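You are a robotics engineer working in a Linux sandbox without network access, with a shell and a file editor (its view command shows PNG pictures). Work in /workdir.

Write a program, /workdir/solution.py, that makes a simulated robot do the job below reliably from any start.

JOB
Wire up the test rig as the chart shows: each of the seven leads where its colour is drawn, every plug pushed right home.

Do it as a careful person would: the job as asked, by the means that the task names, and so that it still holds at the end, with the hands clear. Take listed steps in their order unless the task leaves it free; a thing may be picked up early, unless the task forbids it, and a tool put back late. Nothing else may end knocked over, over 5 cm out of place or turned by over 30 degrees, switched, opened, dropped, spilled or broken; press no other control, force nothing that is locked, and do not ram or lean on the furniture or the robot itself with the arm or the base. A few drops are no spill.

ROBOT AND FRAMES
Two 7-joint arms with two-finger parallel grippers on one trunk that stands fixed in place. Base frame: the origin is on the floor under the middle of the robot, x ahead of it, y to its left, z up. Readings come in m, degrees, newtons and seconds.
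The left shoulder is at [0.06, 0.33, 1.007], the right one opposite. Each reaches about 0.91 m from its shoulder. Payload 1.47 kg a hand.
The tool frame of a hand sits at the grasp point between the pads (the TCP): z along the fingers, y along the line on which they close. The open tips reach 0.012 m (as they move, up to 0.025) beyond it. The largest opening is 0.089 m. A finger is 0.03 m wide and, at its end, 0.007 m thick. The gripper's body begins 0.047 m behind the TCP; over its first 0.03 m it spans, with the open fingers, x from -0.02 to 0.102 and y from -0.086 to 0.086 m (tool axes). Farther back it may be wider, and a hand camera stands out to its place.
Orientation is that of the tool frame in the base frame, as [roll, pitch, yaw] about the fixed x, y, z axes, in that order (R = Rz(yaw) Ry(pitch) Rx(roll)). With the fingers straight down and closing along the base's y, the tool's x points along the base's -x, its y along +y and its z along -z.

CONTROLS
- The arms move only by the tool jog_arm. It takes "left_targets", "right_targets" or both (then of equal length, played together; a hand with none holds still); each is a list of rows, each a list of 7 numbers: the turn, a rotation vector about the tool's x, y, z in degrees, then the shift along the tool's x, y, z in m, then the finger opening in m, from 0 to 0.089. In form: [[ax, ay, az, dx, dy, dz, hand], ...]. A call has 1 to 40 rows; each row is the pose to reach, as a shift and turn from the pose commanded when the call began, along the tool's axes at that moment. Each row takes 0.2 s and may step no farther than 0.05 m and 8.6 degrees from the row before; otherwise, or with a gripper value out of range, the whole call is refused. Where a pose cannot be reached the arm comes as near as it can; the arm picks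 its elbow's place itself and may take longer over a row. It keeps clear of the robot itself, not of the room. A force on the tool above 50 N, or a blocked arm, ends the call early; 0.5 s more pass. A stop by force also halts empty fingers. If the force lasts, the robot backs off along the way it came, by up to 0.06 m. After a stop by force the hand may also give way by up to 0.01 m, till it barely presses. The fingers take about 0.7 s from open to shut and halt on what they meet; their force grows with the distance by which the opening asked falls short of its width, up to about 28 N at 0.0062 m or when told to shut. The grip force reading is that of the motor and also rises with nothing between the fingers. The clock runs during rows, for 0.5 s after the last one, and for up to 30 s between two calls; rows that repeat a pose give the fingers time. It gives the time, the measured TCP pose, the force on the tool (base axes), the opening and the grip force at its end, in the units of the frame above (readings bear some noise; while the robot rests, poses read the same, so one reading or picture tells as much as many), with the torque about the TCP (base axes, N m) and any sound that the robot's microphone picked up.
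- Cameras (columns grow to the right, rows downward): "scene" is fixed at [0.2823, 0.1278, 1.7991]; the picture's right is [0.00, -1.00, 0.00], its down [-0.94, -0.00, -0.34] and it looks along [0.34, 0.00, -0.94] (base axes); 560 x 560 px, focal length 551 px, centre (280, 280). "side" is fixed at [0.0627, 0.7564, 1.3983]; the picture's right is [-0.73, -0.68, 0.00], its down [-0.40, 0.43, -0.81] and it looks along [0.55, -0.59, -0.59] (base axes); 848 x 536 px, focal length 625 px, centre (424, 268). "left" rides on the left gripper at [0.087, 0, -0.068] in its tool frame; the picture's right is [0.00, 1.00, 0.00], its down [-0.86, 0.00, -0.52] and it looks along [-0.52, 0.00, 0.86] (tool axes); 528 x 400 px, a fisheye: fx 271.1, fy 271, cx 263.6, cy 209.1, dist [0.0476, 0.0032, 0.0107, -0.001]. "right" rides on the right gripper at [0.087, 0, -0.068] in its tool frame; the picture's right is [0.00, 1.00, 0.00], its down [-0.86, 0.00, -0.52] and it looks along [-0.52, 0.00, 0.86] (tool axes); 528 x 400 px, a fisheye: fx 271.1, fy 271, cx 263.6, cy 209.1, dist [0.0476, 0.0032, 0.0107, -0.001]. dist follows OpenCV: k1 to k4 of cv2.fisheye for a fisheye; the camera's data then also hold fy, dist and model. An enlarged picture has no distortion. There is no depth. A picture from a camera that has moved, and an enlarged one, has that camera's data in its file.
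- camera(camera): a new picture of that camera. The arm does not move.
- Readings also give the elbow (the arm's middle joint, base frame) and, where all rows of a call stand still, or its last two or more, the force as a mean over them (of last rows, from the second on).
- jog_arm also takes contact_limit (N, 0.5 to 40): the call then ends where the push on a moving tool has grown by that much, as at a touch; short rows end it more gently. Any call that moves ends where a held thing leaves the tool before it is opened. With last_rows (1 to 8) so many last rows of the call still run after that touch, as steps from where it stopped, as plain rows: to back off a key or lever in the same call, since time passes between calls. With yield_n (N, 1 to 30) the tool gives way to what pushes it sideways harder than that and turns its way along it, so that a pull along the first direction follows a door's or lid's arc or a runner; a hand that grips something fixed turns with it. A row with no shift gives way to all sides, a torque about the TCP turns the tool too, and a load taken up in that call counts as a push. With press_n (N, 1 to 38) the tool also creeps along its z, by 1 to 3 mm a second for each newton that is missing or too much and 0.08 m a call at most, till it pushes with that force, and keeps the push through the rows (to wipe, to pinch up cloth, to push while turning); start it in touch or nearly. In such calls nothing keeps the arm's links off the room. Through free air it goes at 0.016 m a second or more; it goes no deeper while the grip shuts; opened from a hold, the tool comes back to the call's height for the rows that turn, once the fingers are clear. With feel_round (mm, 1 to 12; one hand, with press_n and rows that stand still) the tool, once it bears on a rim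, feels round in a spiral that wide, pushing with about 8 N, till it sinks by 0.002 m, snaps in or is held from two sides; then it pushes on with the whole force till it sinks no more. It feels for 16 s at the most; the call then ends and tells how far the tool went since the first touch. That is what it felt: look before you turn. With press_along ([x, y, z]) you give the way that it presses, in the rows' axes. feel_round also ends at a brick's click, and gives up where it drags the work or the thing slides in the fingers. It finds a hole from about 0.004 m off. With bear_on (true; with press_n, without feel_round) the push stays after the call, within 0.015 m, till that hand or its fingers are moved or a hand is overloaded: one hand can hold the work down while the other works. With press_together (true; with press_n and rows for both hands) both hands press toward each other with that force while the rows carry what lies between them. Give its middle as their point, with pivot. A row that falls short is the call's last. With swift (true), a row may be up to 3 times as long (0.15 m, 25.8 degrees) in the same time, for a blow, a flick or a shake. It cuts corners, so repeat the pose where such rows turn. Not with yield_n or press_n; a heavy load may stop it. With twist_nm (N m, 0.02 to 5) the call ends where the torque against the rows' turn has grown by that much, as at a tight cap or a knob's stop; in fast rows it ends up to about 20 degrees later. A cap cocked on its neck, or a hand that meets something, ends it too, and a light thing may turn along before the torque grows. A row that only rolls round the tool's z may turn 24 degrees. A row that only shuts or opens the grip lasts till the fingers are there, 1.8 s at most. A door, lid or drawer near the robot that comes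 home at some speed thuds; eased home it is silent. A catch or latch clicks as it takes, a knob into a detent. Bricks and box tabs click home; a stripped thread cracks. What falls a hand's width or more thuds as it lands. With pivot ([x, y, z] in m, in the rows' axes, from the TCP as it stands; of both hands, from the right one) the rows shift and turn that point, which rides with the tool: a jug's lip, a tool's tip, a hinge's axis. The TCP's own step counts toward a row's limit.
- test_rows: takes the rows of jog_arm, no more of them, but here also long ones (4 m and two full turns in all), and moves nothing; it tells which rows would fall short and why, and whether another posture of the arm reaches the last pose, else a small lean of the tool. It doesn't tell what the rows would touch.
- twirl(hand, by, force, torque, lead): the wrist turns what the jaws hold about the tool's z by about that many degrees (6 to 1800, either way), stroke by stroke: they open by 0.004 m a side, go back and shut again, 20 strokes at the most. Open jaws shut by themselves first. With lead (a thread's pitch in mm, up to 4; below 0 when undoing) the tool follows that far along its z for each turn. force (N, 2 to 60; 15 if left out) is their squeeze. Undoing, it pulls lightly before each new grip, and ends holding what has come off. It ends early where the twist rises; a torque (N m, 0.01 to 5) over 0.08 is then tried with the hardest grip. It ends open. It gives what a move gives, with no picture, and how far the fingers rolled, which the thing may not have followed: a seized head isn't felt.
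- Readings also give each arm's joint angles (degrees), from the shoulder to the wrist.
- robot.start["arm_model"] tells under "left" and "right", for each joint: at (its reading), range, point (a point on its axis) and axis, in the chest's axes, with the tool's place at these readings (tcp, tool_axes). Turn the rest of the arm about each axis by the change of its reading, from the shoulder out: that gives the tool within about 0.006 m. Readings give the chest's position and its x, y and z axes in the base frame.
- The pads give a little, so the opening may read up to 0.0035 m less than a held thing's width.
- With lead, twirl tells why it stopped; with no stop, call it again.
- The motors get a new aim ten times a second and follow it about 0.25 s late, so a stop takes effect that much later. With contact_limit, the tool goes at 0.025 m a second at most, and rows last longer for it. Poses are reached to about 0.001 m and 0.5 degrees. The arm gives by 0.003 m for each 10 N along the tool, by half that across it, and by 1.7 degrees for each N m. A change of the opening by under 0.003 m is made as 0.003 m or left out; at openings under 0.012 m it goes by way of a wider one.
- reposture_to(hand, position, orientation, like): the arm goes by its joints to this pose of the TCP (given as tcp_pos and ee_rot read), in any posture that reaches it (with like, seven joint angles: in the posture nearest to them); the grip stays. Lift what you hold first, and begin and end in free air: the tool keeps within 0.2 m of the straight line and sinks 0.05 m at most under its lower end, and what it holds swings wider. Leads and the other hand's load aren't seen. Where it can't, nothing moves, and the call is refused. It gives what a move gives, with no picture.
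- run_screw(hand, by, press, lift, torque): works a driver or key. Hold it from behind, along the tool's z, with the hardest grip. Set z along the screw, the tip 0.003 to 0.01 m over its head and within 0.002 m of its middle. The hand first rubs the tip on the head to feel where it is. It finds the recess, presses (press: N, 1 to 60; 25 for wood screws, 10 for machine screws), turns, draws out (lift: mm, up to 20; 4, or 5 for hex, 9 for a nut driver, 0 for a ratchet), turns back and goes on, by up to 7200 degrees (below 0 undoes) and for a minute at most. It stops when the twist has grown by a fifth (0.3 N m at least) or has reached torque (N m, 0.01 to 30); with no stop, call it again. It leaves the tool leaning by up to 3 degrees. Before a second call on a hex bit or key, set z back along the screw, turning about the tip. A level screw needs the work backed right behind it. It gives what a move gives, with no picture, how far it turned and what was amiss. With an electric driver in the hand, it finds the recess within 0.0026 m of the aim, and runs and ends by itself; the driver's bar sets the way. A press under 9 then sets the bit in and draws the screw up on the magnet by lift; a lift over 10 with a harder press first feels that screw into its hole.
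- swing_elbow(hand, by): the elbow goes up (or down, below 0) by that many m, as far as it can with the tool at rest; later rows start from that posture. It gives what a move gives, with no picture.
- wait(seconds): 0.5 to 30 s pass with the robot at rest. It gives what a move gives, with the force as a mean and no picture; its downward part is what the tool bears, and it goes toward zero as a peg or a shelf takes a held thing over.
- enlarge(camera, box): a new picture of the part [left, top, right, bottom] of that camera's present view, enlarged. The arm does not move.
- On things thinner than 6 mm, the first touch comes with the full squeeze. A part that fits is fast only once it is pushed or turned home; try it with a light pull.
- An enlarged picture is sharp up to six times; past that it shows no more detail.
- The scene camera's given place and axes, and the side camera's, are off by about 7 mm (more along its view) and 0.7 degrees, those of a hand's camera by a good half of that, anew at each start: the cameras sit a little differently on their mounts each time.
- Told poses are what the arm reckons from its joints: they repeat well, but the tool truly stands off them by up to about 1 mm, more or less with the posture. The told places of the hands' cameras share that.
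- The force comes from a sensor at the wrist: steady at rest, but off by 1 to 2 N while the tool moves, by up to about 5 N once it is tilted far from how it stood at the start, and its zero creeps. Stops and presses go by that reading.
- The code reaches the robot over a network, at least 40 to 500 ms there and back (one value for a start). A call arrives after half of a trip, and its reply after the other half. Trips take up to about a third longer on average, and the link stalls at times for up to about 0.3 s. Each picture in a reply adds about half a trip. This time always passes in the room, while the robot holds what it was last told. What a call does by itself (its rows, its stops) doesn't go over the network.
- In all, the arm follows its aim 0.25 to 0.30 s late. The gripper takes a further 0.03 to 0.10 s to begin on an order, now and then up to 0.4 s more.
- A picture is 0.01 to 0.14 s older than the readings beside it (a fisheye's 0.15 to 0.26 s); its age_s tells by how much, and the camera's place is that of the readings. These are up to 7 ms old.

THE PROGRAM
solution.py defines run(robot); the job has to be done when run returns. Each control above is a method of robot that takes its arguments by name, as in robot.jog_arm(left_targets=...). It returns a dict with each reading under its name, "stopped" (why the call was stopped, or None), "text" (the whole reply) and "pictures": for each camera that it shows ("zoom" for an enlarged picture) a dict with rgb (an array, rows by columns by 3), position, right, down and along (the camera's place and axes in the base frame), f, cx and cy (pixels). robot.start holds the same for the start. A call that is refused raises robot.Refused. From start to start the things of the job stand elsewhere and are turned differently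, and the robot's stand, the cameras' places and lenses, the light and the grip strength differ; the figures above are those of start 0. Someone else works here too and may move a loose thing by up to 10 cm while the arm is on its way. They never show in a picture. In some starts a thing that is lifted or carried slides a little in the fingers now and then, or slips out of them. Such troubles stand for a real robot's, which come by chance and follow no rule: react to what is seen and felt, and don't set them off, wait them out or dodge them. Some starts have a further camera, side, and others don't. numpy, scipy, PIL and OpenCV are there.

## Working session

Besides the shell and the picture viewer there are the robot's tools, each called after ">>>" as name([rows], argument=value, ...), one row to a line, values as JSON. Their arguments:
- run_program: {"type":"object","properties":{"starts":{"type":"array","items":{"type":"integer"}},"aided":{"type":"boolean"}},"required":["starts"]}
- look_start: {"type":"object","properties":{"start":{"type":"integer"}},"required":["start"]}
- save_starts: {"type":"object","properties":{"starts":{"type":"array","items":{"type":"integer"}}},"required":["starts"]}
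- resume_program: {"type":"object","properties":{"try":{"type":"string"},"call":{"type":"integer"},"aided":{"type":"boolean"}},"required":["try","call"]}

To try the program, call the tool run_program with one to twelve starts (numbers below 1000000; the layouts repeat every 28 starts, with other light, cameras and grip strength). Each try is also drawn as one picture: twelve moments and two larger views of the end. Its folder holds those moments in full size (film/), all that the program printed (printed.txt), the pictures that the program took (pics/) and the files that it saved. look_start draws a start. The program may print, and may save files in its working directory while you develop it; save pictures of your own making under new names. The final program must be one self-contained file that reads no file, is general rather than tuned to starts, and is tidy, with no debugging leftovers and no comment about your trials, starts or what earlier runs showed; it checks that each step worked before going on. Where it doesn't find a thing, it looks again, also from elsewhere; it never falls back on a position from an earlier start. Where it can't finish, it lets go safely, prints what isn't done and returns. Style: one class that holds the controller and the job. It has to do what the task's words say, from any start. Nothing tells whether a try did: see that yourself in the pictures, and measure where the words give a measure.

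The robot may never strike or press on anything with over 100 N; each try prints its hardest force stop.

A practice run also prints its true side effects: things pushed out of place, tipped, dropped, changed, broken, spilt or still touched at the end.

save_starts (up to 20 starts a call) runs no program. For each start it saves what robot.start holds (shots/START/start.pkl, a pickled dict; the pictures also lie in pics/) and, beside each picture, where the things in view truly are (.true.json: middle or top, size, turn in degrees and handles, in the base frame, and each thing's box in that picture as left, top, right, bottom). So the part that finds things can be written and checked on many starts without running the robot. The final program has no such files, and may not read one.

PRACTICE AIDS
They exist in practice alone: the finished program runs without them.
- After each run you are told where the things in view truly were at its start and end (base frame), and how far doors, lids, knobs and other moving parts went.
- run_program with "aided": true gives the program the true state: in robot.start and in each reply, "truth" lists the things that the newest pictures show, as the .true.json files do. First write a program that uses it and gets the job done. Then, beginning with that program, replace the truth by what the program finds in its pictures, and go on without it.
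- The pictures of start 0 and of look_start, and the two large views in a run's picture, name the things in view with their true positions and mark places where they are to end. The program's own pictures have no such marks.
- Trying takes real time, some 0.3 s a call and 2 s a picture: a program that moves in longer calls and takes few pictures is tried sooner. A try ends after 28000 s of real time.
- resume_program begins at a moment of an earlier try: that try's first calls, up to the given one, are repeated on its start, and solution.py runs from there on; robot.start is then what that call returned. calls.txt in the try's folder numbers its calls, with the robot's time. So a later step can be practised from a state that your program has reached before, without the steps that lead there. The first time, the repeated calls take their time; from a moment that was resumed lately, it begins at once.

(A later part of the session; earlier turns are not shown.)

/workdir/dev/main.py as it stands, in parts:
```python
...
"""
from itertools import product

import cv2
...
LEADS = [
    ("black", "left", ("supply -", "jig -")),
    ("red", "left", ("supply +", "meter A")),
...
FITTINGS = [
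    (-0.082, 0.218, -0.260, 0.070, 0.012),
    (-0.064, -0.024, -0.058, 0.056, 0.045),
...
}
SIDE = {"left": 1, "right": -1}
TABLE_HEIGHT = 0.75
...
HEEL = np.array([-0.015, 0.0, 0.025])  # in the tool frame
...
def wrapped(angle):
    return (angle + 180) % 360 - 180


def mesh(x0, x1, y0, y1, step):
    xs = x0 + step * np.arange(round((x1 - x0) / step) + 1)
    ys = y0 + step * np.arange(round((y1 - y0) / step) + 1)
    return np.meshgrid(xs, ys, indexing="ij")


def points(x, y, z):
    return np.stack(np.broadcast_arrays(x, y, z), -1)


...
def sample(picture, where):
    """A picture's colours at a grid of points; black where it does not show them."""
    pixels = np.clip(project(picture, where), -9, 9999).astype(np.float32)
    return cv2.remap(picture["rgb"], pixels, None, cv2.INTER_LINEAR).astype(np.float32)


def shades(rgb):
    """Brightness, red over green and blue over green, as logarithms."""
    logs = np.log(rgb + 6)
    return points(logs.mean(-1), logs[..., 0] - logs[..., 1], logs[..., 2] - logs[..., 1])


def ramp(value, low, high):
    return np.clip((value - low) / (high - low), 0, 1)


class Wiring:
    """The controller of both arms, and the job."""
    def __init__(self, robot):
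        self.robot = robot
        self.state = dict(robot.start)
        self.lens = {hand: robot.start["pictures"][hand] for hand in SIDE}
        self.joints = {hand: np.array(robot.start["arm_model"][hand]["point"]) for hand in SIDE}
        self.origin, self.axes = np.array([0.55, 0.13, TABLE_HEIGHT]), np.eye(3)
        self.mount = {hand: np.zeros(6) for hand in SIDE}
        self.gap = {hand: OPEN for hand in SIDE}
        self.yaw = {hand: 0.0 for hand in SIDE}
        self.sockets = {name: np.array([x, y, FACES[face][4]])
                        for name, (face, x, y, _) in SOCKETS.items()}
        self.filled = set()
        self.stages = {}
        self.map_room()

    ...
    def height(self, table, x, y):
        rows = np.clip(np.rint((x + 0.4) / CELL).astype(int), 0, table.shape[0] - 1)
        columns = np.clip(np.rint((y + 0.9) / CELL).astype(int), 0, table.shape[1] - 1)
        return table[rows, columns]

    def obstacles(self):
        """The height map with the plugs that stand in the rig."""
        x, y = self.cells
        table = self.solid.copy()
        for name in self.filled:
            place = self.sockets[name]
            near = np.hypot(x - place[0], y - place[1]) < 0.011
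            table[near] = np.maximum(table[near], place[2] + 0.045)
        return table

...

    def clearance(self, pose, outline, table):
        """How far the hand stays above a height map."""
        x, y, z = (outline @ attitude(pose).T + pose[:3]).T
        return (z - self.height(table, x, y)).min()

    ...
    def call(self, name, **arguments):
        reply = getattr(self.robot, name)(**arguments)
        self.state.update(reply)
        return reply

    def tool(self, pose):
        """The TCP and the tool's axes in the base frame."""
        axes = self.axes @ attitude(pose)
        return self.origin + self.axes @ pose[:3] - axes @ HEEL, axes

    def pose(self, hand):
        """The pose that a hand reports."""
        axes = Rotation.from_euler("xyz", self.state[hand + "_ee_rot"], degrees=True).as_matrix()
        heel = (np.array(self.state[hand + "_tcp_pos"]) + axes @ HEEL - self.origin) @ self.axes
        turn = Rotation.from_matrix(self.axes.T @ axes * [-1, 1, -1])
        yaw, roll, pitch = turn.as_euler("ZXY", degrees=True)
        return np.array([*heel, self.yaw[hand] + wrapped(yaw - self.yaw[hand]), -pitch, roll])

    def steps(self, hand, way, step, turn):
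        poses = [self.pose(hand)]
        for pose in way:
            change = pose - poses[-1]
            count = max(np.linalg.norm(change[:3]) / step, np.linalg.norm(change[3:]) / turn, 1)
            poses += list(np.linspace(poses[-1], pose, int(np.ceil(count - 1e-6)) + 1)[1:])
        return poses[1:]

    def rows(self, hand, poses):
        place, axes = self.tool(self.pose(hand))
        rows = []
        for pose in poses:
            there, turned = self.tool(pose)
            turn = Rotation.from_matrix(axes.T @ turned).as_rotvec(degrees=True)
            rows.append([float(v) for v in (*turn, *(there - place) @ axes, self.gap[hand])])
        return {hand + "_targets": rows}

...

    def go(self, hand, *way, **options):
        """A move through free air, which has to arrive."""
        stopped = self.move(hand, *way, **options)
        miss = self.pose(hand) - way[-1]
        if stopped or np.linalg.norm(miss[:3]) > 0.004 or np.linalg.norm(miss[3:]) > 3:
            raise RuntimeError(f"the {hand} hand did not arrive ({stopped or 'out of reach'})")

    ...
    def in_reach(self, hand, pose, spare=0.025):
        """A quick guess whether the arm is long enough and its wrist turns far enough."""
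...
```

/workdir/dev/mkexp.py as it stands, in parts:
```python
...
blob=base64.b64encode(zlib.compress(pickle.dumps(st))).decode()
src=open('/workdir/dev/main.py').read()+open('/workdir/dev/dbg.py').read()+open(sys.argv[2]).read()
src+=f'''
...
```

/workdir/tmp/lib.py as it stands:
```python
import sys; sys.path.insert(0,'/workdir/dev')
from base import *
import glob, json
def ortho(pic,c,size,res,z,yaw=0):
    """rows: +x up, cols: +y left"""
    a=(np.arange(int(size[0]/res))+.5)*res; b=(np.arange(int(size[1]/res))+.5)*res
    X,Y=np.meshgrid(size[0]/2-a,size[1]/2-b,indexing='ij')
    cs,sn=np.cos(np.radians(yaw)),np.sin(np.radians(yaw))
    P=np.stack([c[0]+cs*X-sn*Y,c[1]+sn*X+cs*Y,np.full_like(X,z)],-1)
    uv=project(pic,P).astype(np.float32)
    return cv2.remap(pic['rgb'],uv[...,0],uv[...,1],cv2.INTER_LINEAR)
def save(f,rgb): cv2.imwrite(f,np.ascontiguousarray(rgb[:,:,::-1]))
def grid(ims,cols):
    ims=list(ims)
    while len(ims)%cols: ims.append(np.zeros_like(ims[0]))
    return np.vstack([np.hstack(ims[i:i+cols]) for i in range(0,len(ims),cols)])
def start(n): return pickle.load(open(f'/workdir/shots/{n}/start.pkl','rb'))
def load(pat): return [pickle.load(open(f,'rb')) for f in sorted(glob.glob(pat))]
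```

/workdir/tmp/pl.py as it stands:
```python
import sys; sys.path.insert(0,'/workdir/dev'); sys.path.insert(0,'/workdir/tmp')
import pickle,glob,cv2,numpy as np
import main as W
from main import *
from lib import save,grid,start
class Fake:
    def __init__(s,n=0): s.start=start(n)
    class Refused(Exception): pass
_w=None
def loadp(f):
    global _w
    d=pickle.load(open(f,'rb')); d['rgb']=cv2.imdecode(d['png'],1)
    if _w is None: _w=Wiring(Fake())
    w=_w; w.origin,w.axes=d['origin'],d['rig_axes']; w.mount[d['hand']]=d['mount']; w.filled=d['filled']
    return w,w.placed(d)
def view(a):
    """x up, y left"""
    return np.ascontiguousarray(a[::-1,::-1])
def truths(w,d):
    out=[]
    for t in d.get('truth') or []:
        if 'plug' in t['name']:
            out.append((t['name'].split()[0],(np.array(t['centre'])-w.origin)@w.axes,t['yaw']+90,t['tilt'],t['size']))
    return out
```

```bash
cd /workdir; cat runs/014_start2/log.txt | cut -c1-700; python - <<'E'
import pickle,numpy as np
o=pickle.load(open('/workdir/runs/014_start2/reach.pkl','rb'))
for k in [(0.52,0.3,-8,-1),(0.52,0.3,-8,1),(0.68,0.45,-8,1),(0.44,0.45,-57,1)]: print(k,len(o[k][0]),o[k][1][:900])
E
```

```text
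[[  0.09   0.05   0.1   33.38  24.8   -0.27]
 [  0.07   0.1    0.09  66.79  16.6   -0.2 ]
 [  0.05   0.14   0.08 100.19   8.4   -0.13]
 [  0.03   0.19   0.07 133.6    0.2   -0.07]
 [  0.02   0.23   0.06 167.    -8.     0.  ]
 [  0.02   0.23   0.   167.    -8.     0.  ]
 [  0.02   0.23   0.04 167.    -8.     0.  ]
 [ -0.05   0.19   0.04 188.5   -8.     0.  ]
 [ -0.11   0.15   0.04 210.    -8.     0.  ]
 [ -0.11   0.15   0.   210.    -8.     0.  ]] left hand would fall short: row 8, 9, 10 (row 8: joint 7 at its end (1 is at the shoulder); short by 0.029 m and 134.0 degrees; another posture of the arm reaches the last pose)
END real 410
(0.52, 0.3, -8, -1) 18 left hand would fall short: row 14, 15, 16, 17, 18 (row 14: joint 7 at its end (1 is at the shoulder); short by 0.002 m and 10.0 degrees; another posture of the arm reaches the last pose)
(0.52, 0.3, -8, 1) 32 every row is in reach
(0.68, 0.45, -8, 1) 32 left hand would fall short: row 17, 18, 19, 20, 21, 22, 23, 24, 25, 26, 27, 28, 29, 30, 31, 32 (row 17: joint 7 at its end (1 is at the shoulder); short by 0.002 m and 142.0 degrees; another posture of the arm reaches the last pose)
(0.44, 0.45, -57, 1) 33 left hand would fall short: row 18, 19, 32, 33 (row 18: joint 5, 7 at its end (1 is at the shoulder); short by 0.001 m and 30.0 degrees; another posture of the arm reaches the last pose)
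```

```bash
cd /workdir; cat > tmp/t8.py <<'E'
from pl import *
import re
o=pickle.load(open('/workdir/runs/014_start2/reach.pkl','rb'))
S=pickle.load(open('runs/012_start2/state_0028.pkl','rb')); w=Wiring(Fake(2)); w.origin,w.axes=S['origin'],S['axes']
for x in (0.36,0.44,0.52,0.60,0.68):
  for y in (0.15,0.3,0.45,0.58):
    s=''
    for lean in (-57,-20,-8,8,25):
      p,t=o[x,y,lean,-1]
      m=re.search(r'\(row (\d+): ([^;]*)',t)
      lim=p[int(m.group(1))-1][3]+10 if m else -100
      why=re.sub(r'joint |at its end.*| ','',m.group(2))[:6] if m else ''
      c=p[-1].copy(); mine=[yaw for yaw in range(50,-110,-5) if not w.in_reach('left',np.array([*c[:3],yaw,lean,0]))]
      s+=f' | {lim:4.0f} {why:6s} {mine[0]+5 if mine else -100:4d}'
    print(x,y,s)
E
python tmp/t8.py
```

```text
0.36 0.15  | -100         -50 |  -90 7       -60 |  -80 7       -60 |  -70 7       -55 | -100          15
0.36 0.3  |  -90 7       -35 |  -70 7       -40 |  -60 7       -35 |  -50 7        55 | -100          55
0.36 0.45  |  -60 7        -5 |  -40 7       -10 |  -30 7        -5 |  -20 7        50 | -100          55
0.36 0.58  |  -20 7        30 |  -10 7        15 |  -10 7        15 |    0 7        15 | -100          50
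0.44 0.15  |  -80 7       -30 |  -80 7       -50 |  -70 7       -50 |  -70 7       -45 | -100         -45
0.44 0.3  |  -70 7       -20 |  -60 7       -30 |  -50 7       -30 |  -50 7       -25 | -100          20
0.44 0.45  |  -40 7        10 |  -40 7        -5 |  -30 7        -5 |  -20 7        -5 | -100           0
0.44 0.58  |  -10 7        55 |  -10 7        15 |  -10 7        15 |  -10 7        15 | -100          15
0.52 0.15  |   10 thearm   25 |  -60 7       -35 |  -60 7       -40 |  -60 7       -40 | -100         -40
0.52 0.3  |  -40 7        25 |  -50 7       -20 |  -50 7       -25 |  -40 7       -25 | -100         -20
0.52 0.45  |   20 7        50 |  -30 7         0 |  -30 7        -5 |  -30 7        -5 | -100          -5
0.52 0.58  |   60 thearm   55 |  -10 7        15 |  -10 7        15 |  -10 7        10 |  -10 7        10
0.6 0.15  |   40 thearm   50 |  -50 7       -25 |  -50 7       -30 |  -50 7       -35 |  -50 7       -35
0.6 0.3  |   50 thearm   55 |  -40 7       -15 |  -40 7       -15 |  -40 7       -20 |  -40 7       -20
0.6 0.45  |   60 thearm   55 |  -20 7         5 |  -20 7         0 |  -20 7        -5 |  -20 7        -5
0.6 0.58  |   60 thearm   55 |    0 7        25 |  -10 7        15 |  -10 7        10 |  -10 7        10
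0.68 0.15  |   43 thearm   55 |  -10 7        40 |  -40 7       -20 |  -50 7       -25 |  -50 7       -30
0.68 0.3  |   43 thearm   55 |  -20 7        20 |  -30 7       -10 |  -30 7       -15 |  -30 7       -15
0.68 0.45  |   43 thearm   55 |    0 7        50 |  -20 7         5 |  -20 7         0 |  -20 7         0
0.68 0.58  |   43 thearm   55 |   60 thearm   55 |    0 7        25 |    0 7        15 |  -10 7        10
```

```bash
cd /workdir; python - <<'E'
import pickle
o=pickle.load(open('/workdir/runs/014_start2/reach.pkl','rb'))
print(o[0.44,0.3,25,-1][1][:300])
E
cat > tmp/t9.py <<'E'
from pl import *
ims=[]
fs=['runs/012_start4/p014_find_plug.pkl','runs/012_start0/p012_find_plug.pkl','runs/012_start4/p017_look_closely.pkl','runs/012_start2/p009_held.pkl',sorted(glob.glob('runs/012_start1/p*find*'))[1]]
A=[];B=[];C=[]
for f in fs:
    w,p=loadp(f)
    if 'find' in f: x,y=mesh(-0.16,0.24,-0.03,0.37,0.001)
    else: c=p['about']; r=0.07 if 'look' in f else 0.04; x,y=mesh(c[0]-r,c[0]+r,c[1]-r,c[1]+r,0.0005)
    rgb=sample(p,points(x,y,0.006)); s=shades(rgb); ok=(rgb.sum(-1)>0)&(w.height(w.ground,x,y)==0)&(s[...,0]>np.percentile(s[...,0],90)-0.6)
    s-=np.median(s[ok],0); s[...,1:]=cv2.GaussianBlur(s[...,1:],(0,0),1)
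    R=lambda a:cv2.resize(view(a),(320,320),interpolation=cv2.INTER_NEAREST)
    A.append(R(rgb.astype(np.uint8)))
    B.append(R(cv2.applyColorMap((ramp(s[...,0],-1.6,0.4)*255).astype(np.uint8),cv2.COLORMAP_TURBO)[...,::-1]))
    C.append(R(cv2.applyColorMap((ramp(s[...,2]-s[...,1],-0.4,0.4)*255).astype(np.uint8),cv2.COLORMAP_TURBO)[...,::-1]))
save('tmp/a.png',grid(A+B+C,5))
E
python tmp/t9.py
```

```text
every row is in reach
```

View /workdir/tmp/a.png

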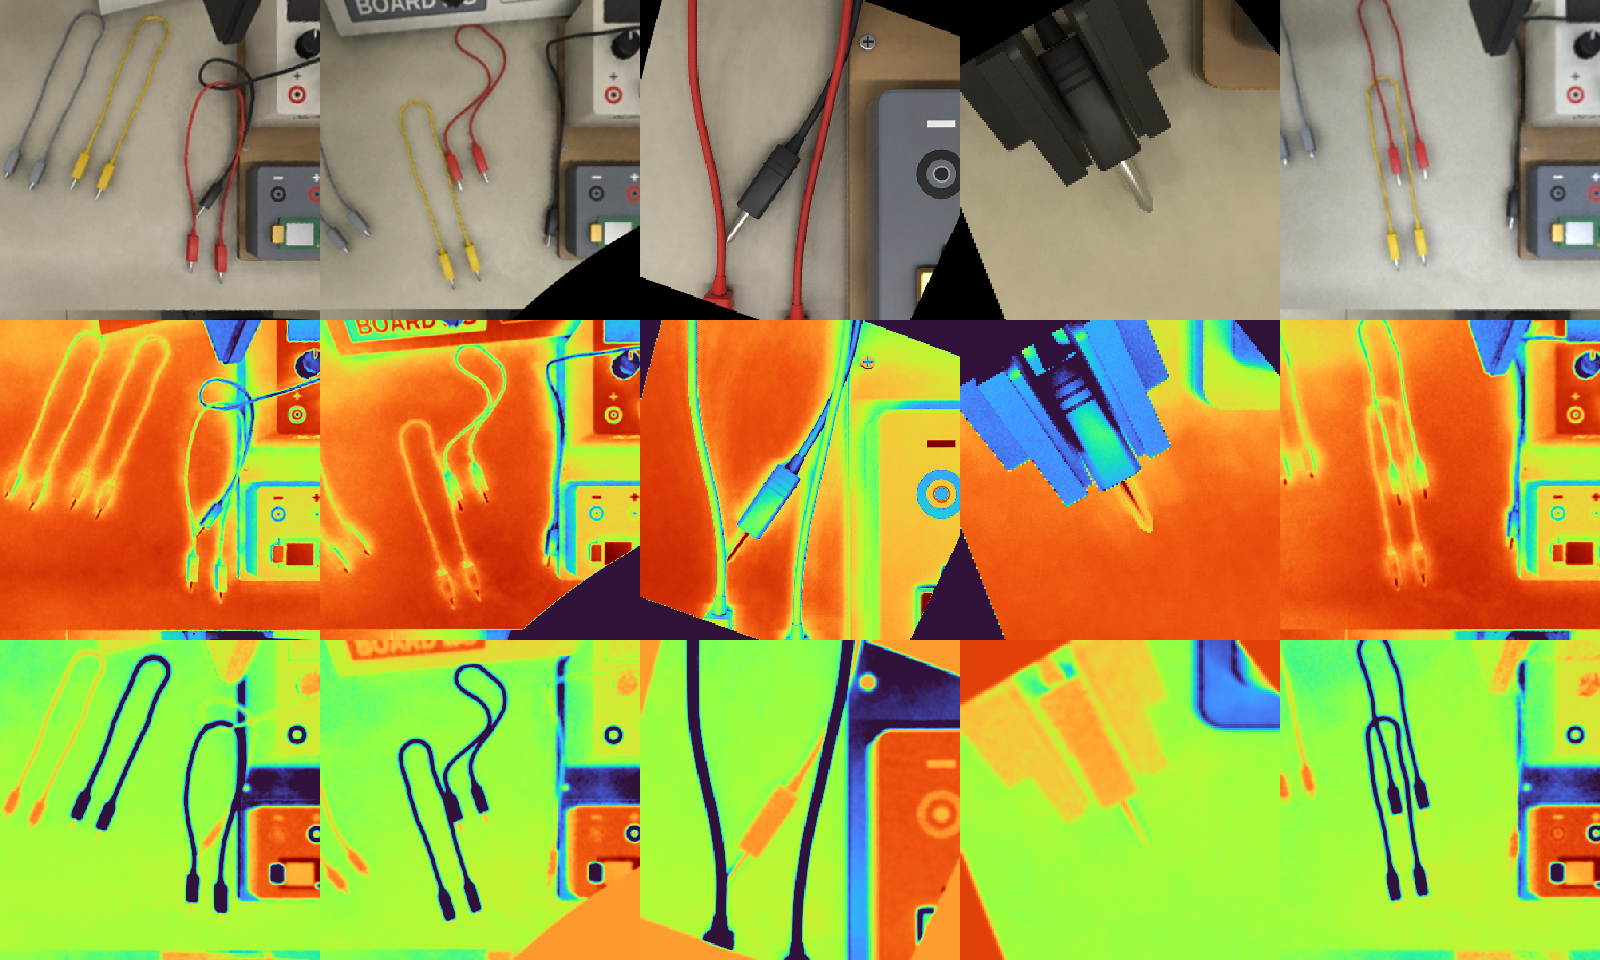

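```bash
cd /workdir; cp dev/main.py dev/main_v1.py; python - <<'E'
s=open('dev/main.py').read()
def rep(a,b,cnt=1):
    global s
    assert s.count(a)>=1,a
    s=s.replace(a,b) if cnt==0 else s.replace(a,b,cnt)
def cut(a,b,new):
    global s
    i=s.index(a); j=s.index(b,i); s=s[:i]+new+s[j:]
rep('from itertools import product\n','from functools import lru_cache\nfrom itertools import product\n')
rep('("supply -", "jig -")','("jig -", "supply -")')
rep('(-0.082, 0.218, -0.260, 0.070, 0.012)','(-0.083, 0.218, -0.258, 0.071, 0.010)')
rep('''SIDE = {"left": 1''','''SIDE = {"left": 1''')
rep('''        self.filled = set()
''','''        self.drift = {hand: 0.0 for hand in SIDE}
        self.filled = set()
''')
cut('    def obstacles(self):','    def clearance(','''    def obstacles(self, cables=False):
        """The height map with the plugs that stand in the rig, and the arches of their cables."""
        x, y = self.cells
        table = self.solid
        for name in self.filled:
            place = self.sockets[name]
            distance = np.hypot(x - place[0], y - place[1])
            above = np.minimum(0.08, 0.11 - distance) if cables else np.where(distance < 0.011, 0.045, -1)
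            table = np.maximum(table, place[2] + above)
        return table

    @staticmethod
    def hand_boxes(gap):
        """The hand as boxes along the tool's axes, from its heel; the fingers come first."""
        half = gap / 2
        boxes = np.reshape([(-0.015, 0.015, half, half + 0.007, -0.045, 0.025),
                            (-0.010, 0.010, half + 0.007, half + 0.014, -0.045, 0.017),
                            (-0.010, 0.010, 0.03, 0.053 + 0.75 * half, -0.065, -0.028),
                            (-0.030, 0.030, 0.0, 0.054, -0.100, -0.047),
                            (-0.038, 0.038, 0.0, 0.054, -0.160, -0.100),
                            (-0.058, -0.030, 0.0, 0.020, -0.122, -0.080),
                            (0.074, 0.102, 0.0, 0.014, -0.095, -0.061),
                            (-0.050, 0.050, 0.0, 0.050, -0.290, -0.170)], (-1, 3, 2))
        return [box * [[1], [side], [1]] - HEEL[:, None] for box in boxes for side in (1, -1)]

    @classmethod
    @lru_cache
    def outline(cls, gap, boxes=None, spacing=0.014):
        """Points on the hand, or on its first boxes."""
        cloud = []
        for box in cls.hand_boxes(gap)[:boxes]:
            axes = [np.linspace(a, b, 2 + int(abs(b - a) / spacing)) for a, b in box]
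            cloud += [p for p in product(*axes) if any(v in (a[0], a[-1]) for v, a in zip(p, axes))]
        return np.array(cloud)

''')
cut('    def rows(self','    def go(self','''    def rows(self, hand, poses, gaps=None):
        place, axes = self.tool(self.pose(hand))
        rows, last = [], np.zeros(3)
        for pose, gap in zip(poses, gaps or [self.gap[hand]] * len(poses)):
            there, turned = self.tool(pose)
            turn = Rotation.from_matrix(axes.T @ turned).as_rotvec(degrees=True)
            if np.linalg.norm(turn - last) > 180:
                turn = turn - 360 * turn / np.linalg.norm(turn)
            rows.append([float(v) for v in (*turn, *(there - place) @ axes, gap)])
            last = turn
        return {hand + "_targets": rows}

    def move(self, hand, *way, gap=None, step=0.04, **options):
        """Moves through poses; returns why it stopped short, or None."""
        if gap is not None:
            self.gap[hand] = gap
        poses = self.steps(hand, way, step, 7.0)
        while poses:
            part, poses = poses[:39], poses[39:]
            reply = self.call("jog_arm", **self.rows(hand, part + part[-1:]), **options)
            if reply["stopped"]:
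                return reply["stopped"]
        return None

''')
rep('''        self.state.update(reply)
        return reply
''','''        self.state.update(reply)
        return reply
''')
rep('''        return np.array([*heel, self.yaw[hand] + wrapped(yaw - self.yaw[hand]), -pitch, roll])
''','''        near = SIDE[hand] * (self.state[hand + "_joint angles"][6] * SIDE[hand] + WRIST[hand])
        return np.array([*heel, near + wrapped(yaw - near), -pitch, roll])
''')
open('dev/main.py','w').write(s)
E
grep -h "aim [lr]\|take l\|push_in<conn" runs/012_start[124]/log.txt | sed -e 's/.* \([lr]\) \[.*| \([^]]*\)\].*q=\(\[[^]]*\]\).*/\1 \2 \3/' | awk '{print}' | sort -k1,1 -k2,2n | awk 'NR%4==0 || $1=="r"' | head -60
```

```text
l -13.1 -8.0 0.2 [-65, 42, 70, 127, -50, 58, -156]
l -0.7 31.7 -1.6 [-56, -10, 75, 168, -2, -16, -157]
l -0.3 33.3 -0.0 [-48, 17, 54, 131, -72, 14, -113]
l -0.2 33.0 0.2 [-38, -15, 59, 167, 0, -10, -157]
l -0.1 32.6 -0.1 [-34, 37, 54, 106, -71, 33, -118]
l 0.0 33.2 -0.1 [-24, 49, 56, 100, -85, 42, -105]
l 0.1 32.8 -0.4 [-98, -1, 111, 142, -44, 8, -125]
l 0.2 35.2 -0.6 [-101, -14, 113, 146, -34, -7, -128]
l 0.3 33.0 0.1 [-26, -17, 48, 167, 2, -6, -158]
l 0.4 33.1 0.2 [-41, 40, 57, 108, -77, 33, -117]
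l 0.6 34.5 1.2 [-30, 38, 48, 107, -80, 30, -109]
l 7.1 -8.0 0.0 [-63, 44, 67, 116, -45, 62, -145]
l 9.9 -18.2 -0.3 [-30, 20, 25, 88, -7, 92, -175]
l 10.0 -12.1 -0.1 [-135, -26, 150, 75, 18, 93, -154]
l 10.0 -8.0 0.2 [-41, 43, 58, 66, -33, 96, -160]
l 10.1 -17.8 0.0 [-62, 36, 72, 88, -28, 98, -159]
l 10.1 -8.1 0.1 [-41, 43, 58, 66, -33, 96, -160]
l 15.1 -7.9 -0.1 [-47, 57, 61, 72, -45, 85, -154]
l 17.2 -8.0 0.0 [-34, 57, 56, 83, -43, 72, -136]
l 19.9 -18.0 0.0 [-61, 45, 68, 102, -34, 80, -142]
l 20.1 -18.1 -0.2 [-34, 53, 54, 74, -31, 87, -142]
l 44.8 -17.9 0.0 [-28, 62, 51, 56, -29, 89, -123]
l 50.2 -17.9 0.0 [-55, 44, 60, 97, -25, 72, -118]
l 60.0 -17.9 0.4 [-32, 3, 21, 132, 14, 58, -140]
l 63.1 -8.2 -0.2 [-41, 42, 47, 106, -29, 50, -98]
l 70.1 -18.2 -0.3 [-67, 36, 70, 117, -20, 57, -97]
l 85.0 11.9 0.0 [-120, -31, 140, 66, 8, 93, -71]
l 124.9 -18.0 -0.2 [-113, 15, 138, 125, -1, 50, -30]
l 139.3 -19.8 0.3 [-41, -14, 45, 147, 42, 33, -70]
r -125.2 -18.3 -0.3 [-86, -9, 122, 108, 18, 51, -27]
r -124.5 -18.0 -0.2 [-100, -27, 130, 88, 31, 59, -32]
r -49.9 -7.9 0.1 [-120, -35, 143, 64, 28, 89, -103]
r -39.9 -11.8 -0.4 [-126, -40, 143, 56, 33, 95, -115]
r -10.2 20.1 -0.3 [-93, -25, 145, 75, -5, 76, -113]
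r -9.7 20.1 0.0 [-106, -27, 147, 72, -2, 73, -125]
r -0.3 16.0 0.1 [-100, -20, 148, 81, -2, 72, -128]
r -0.1 15.8 -0.1 [-114, -27, 150, 72, 3, 72, -140]
r 0.0 16.0 0.1 [-92, -4, 147, 100, -12, 68, -122]
```

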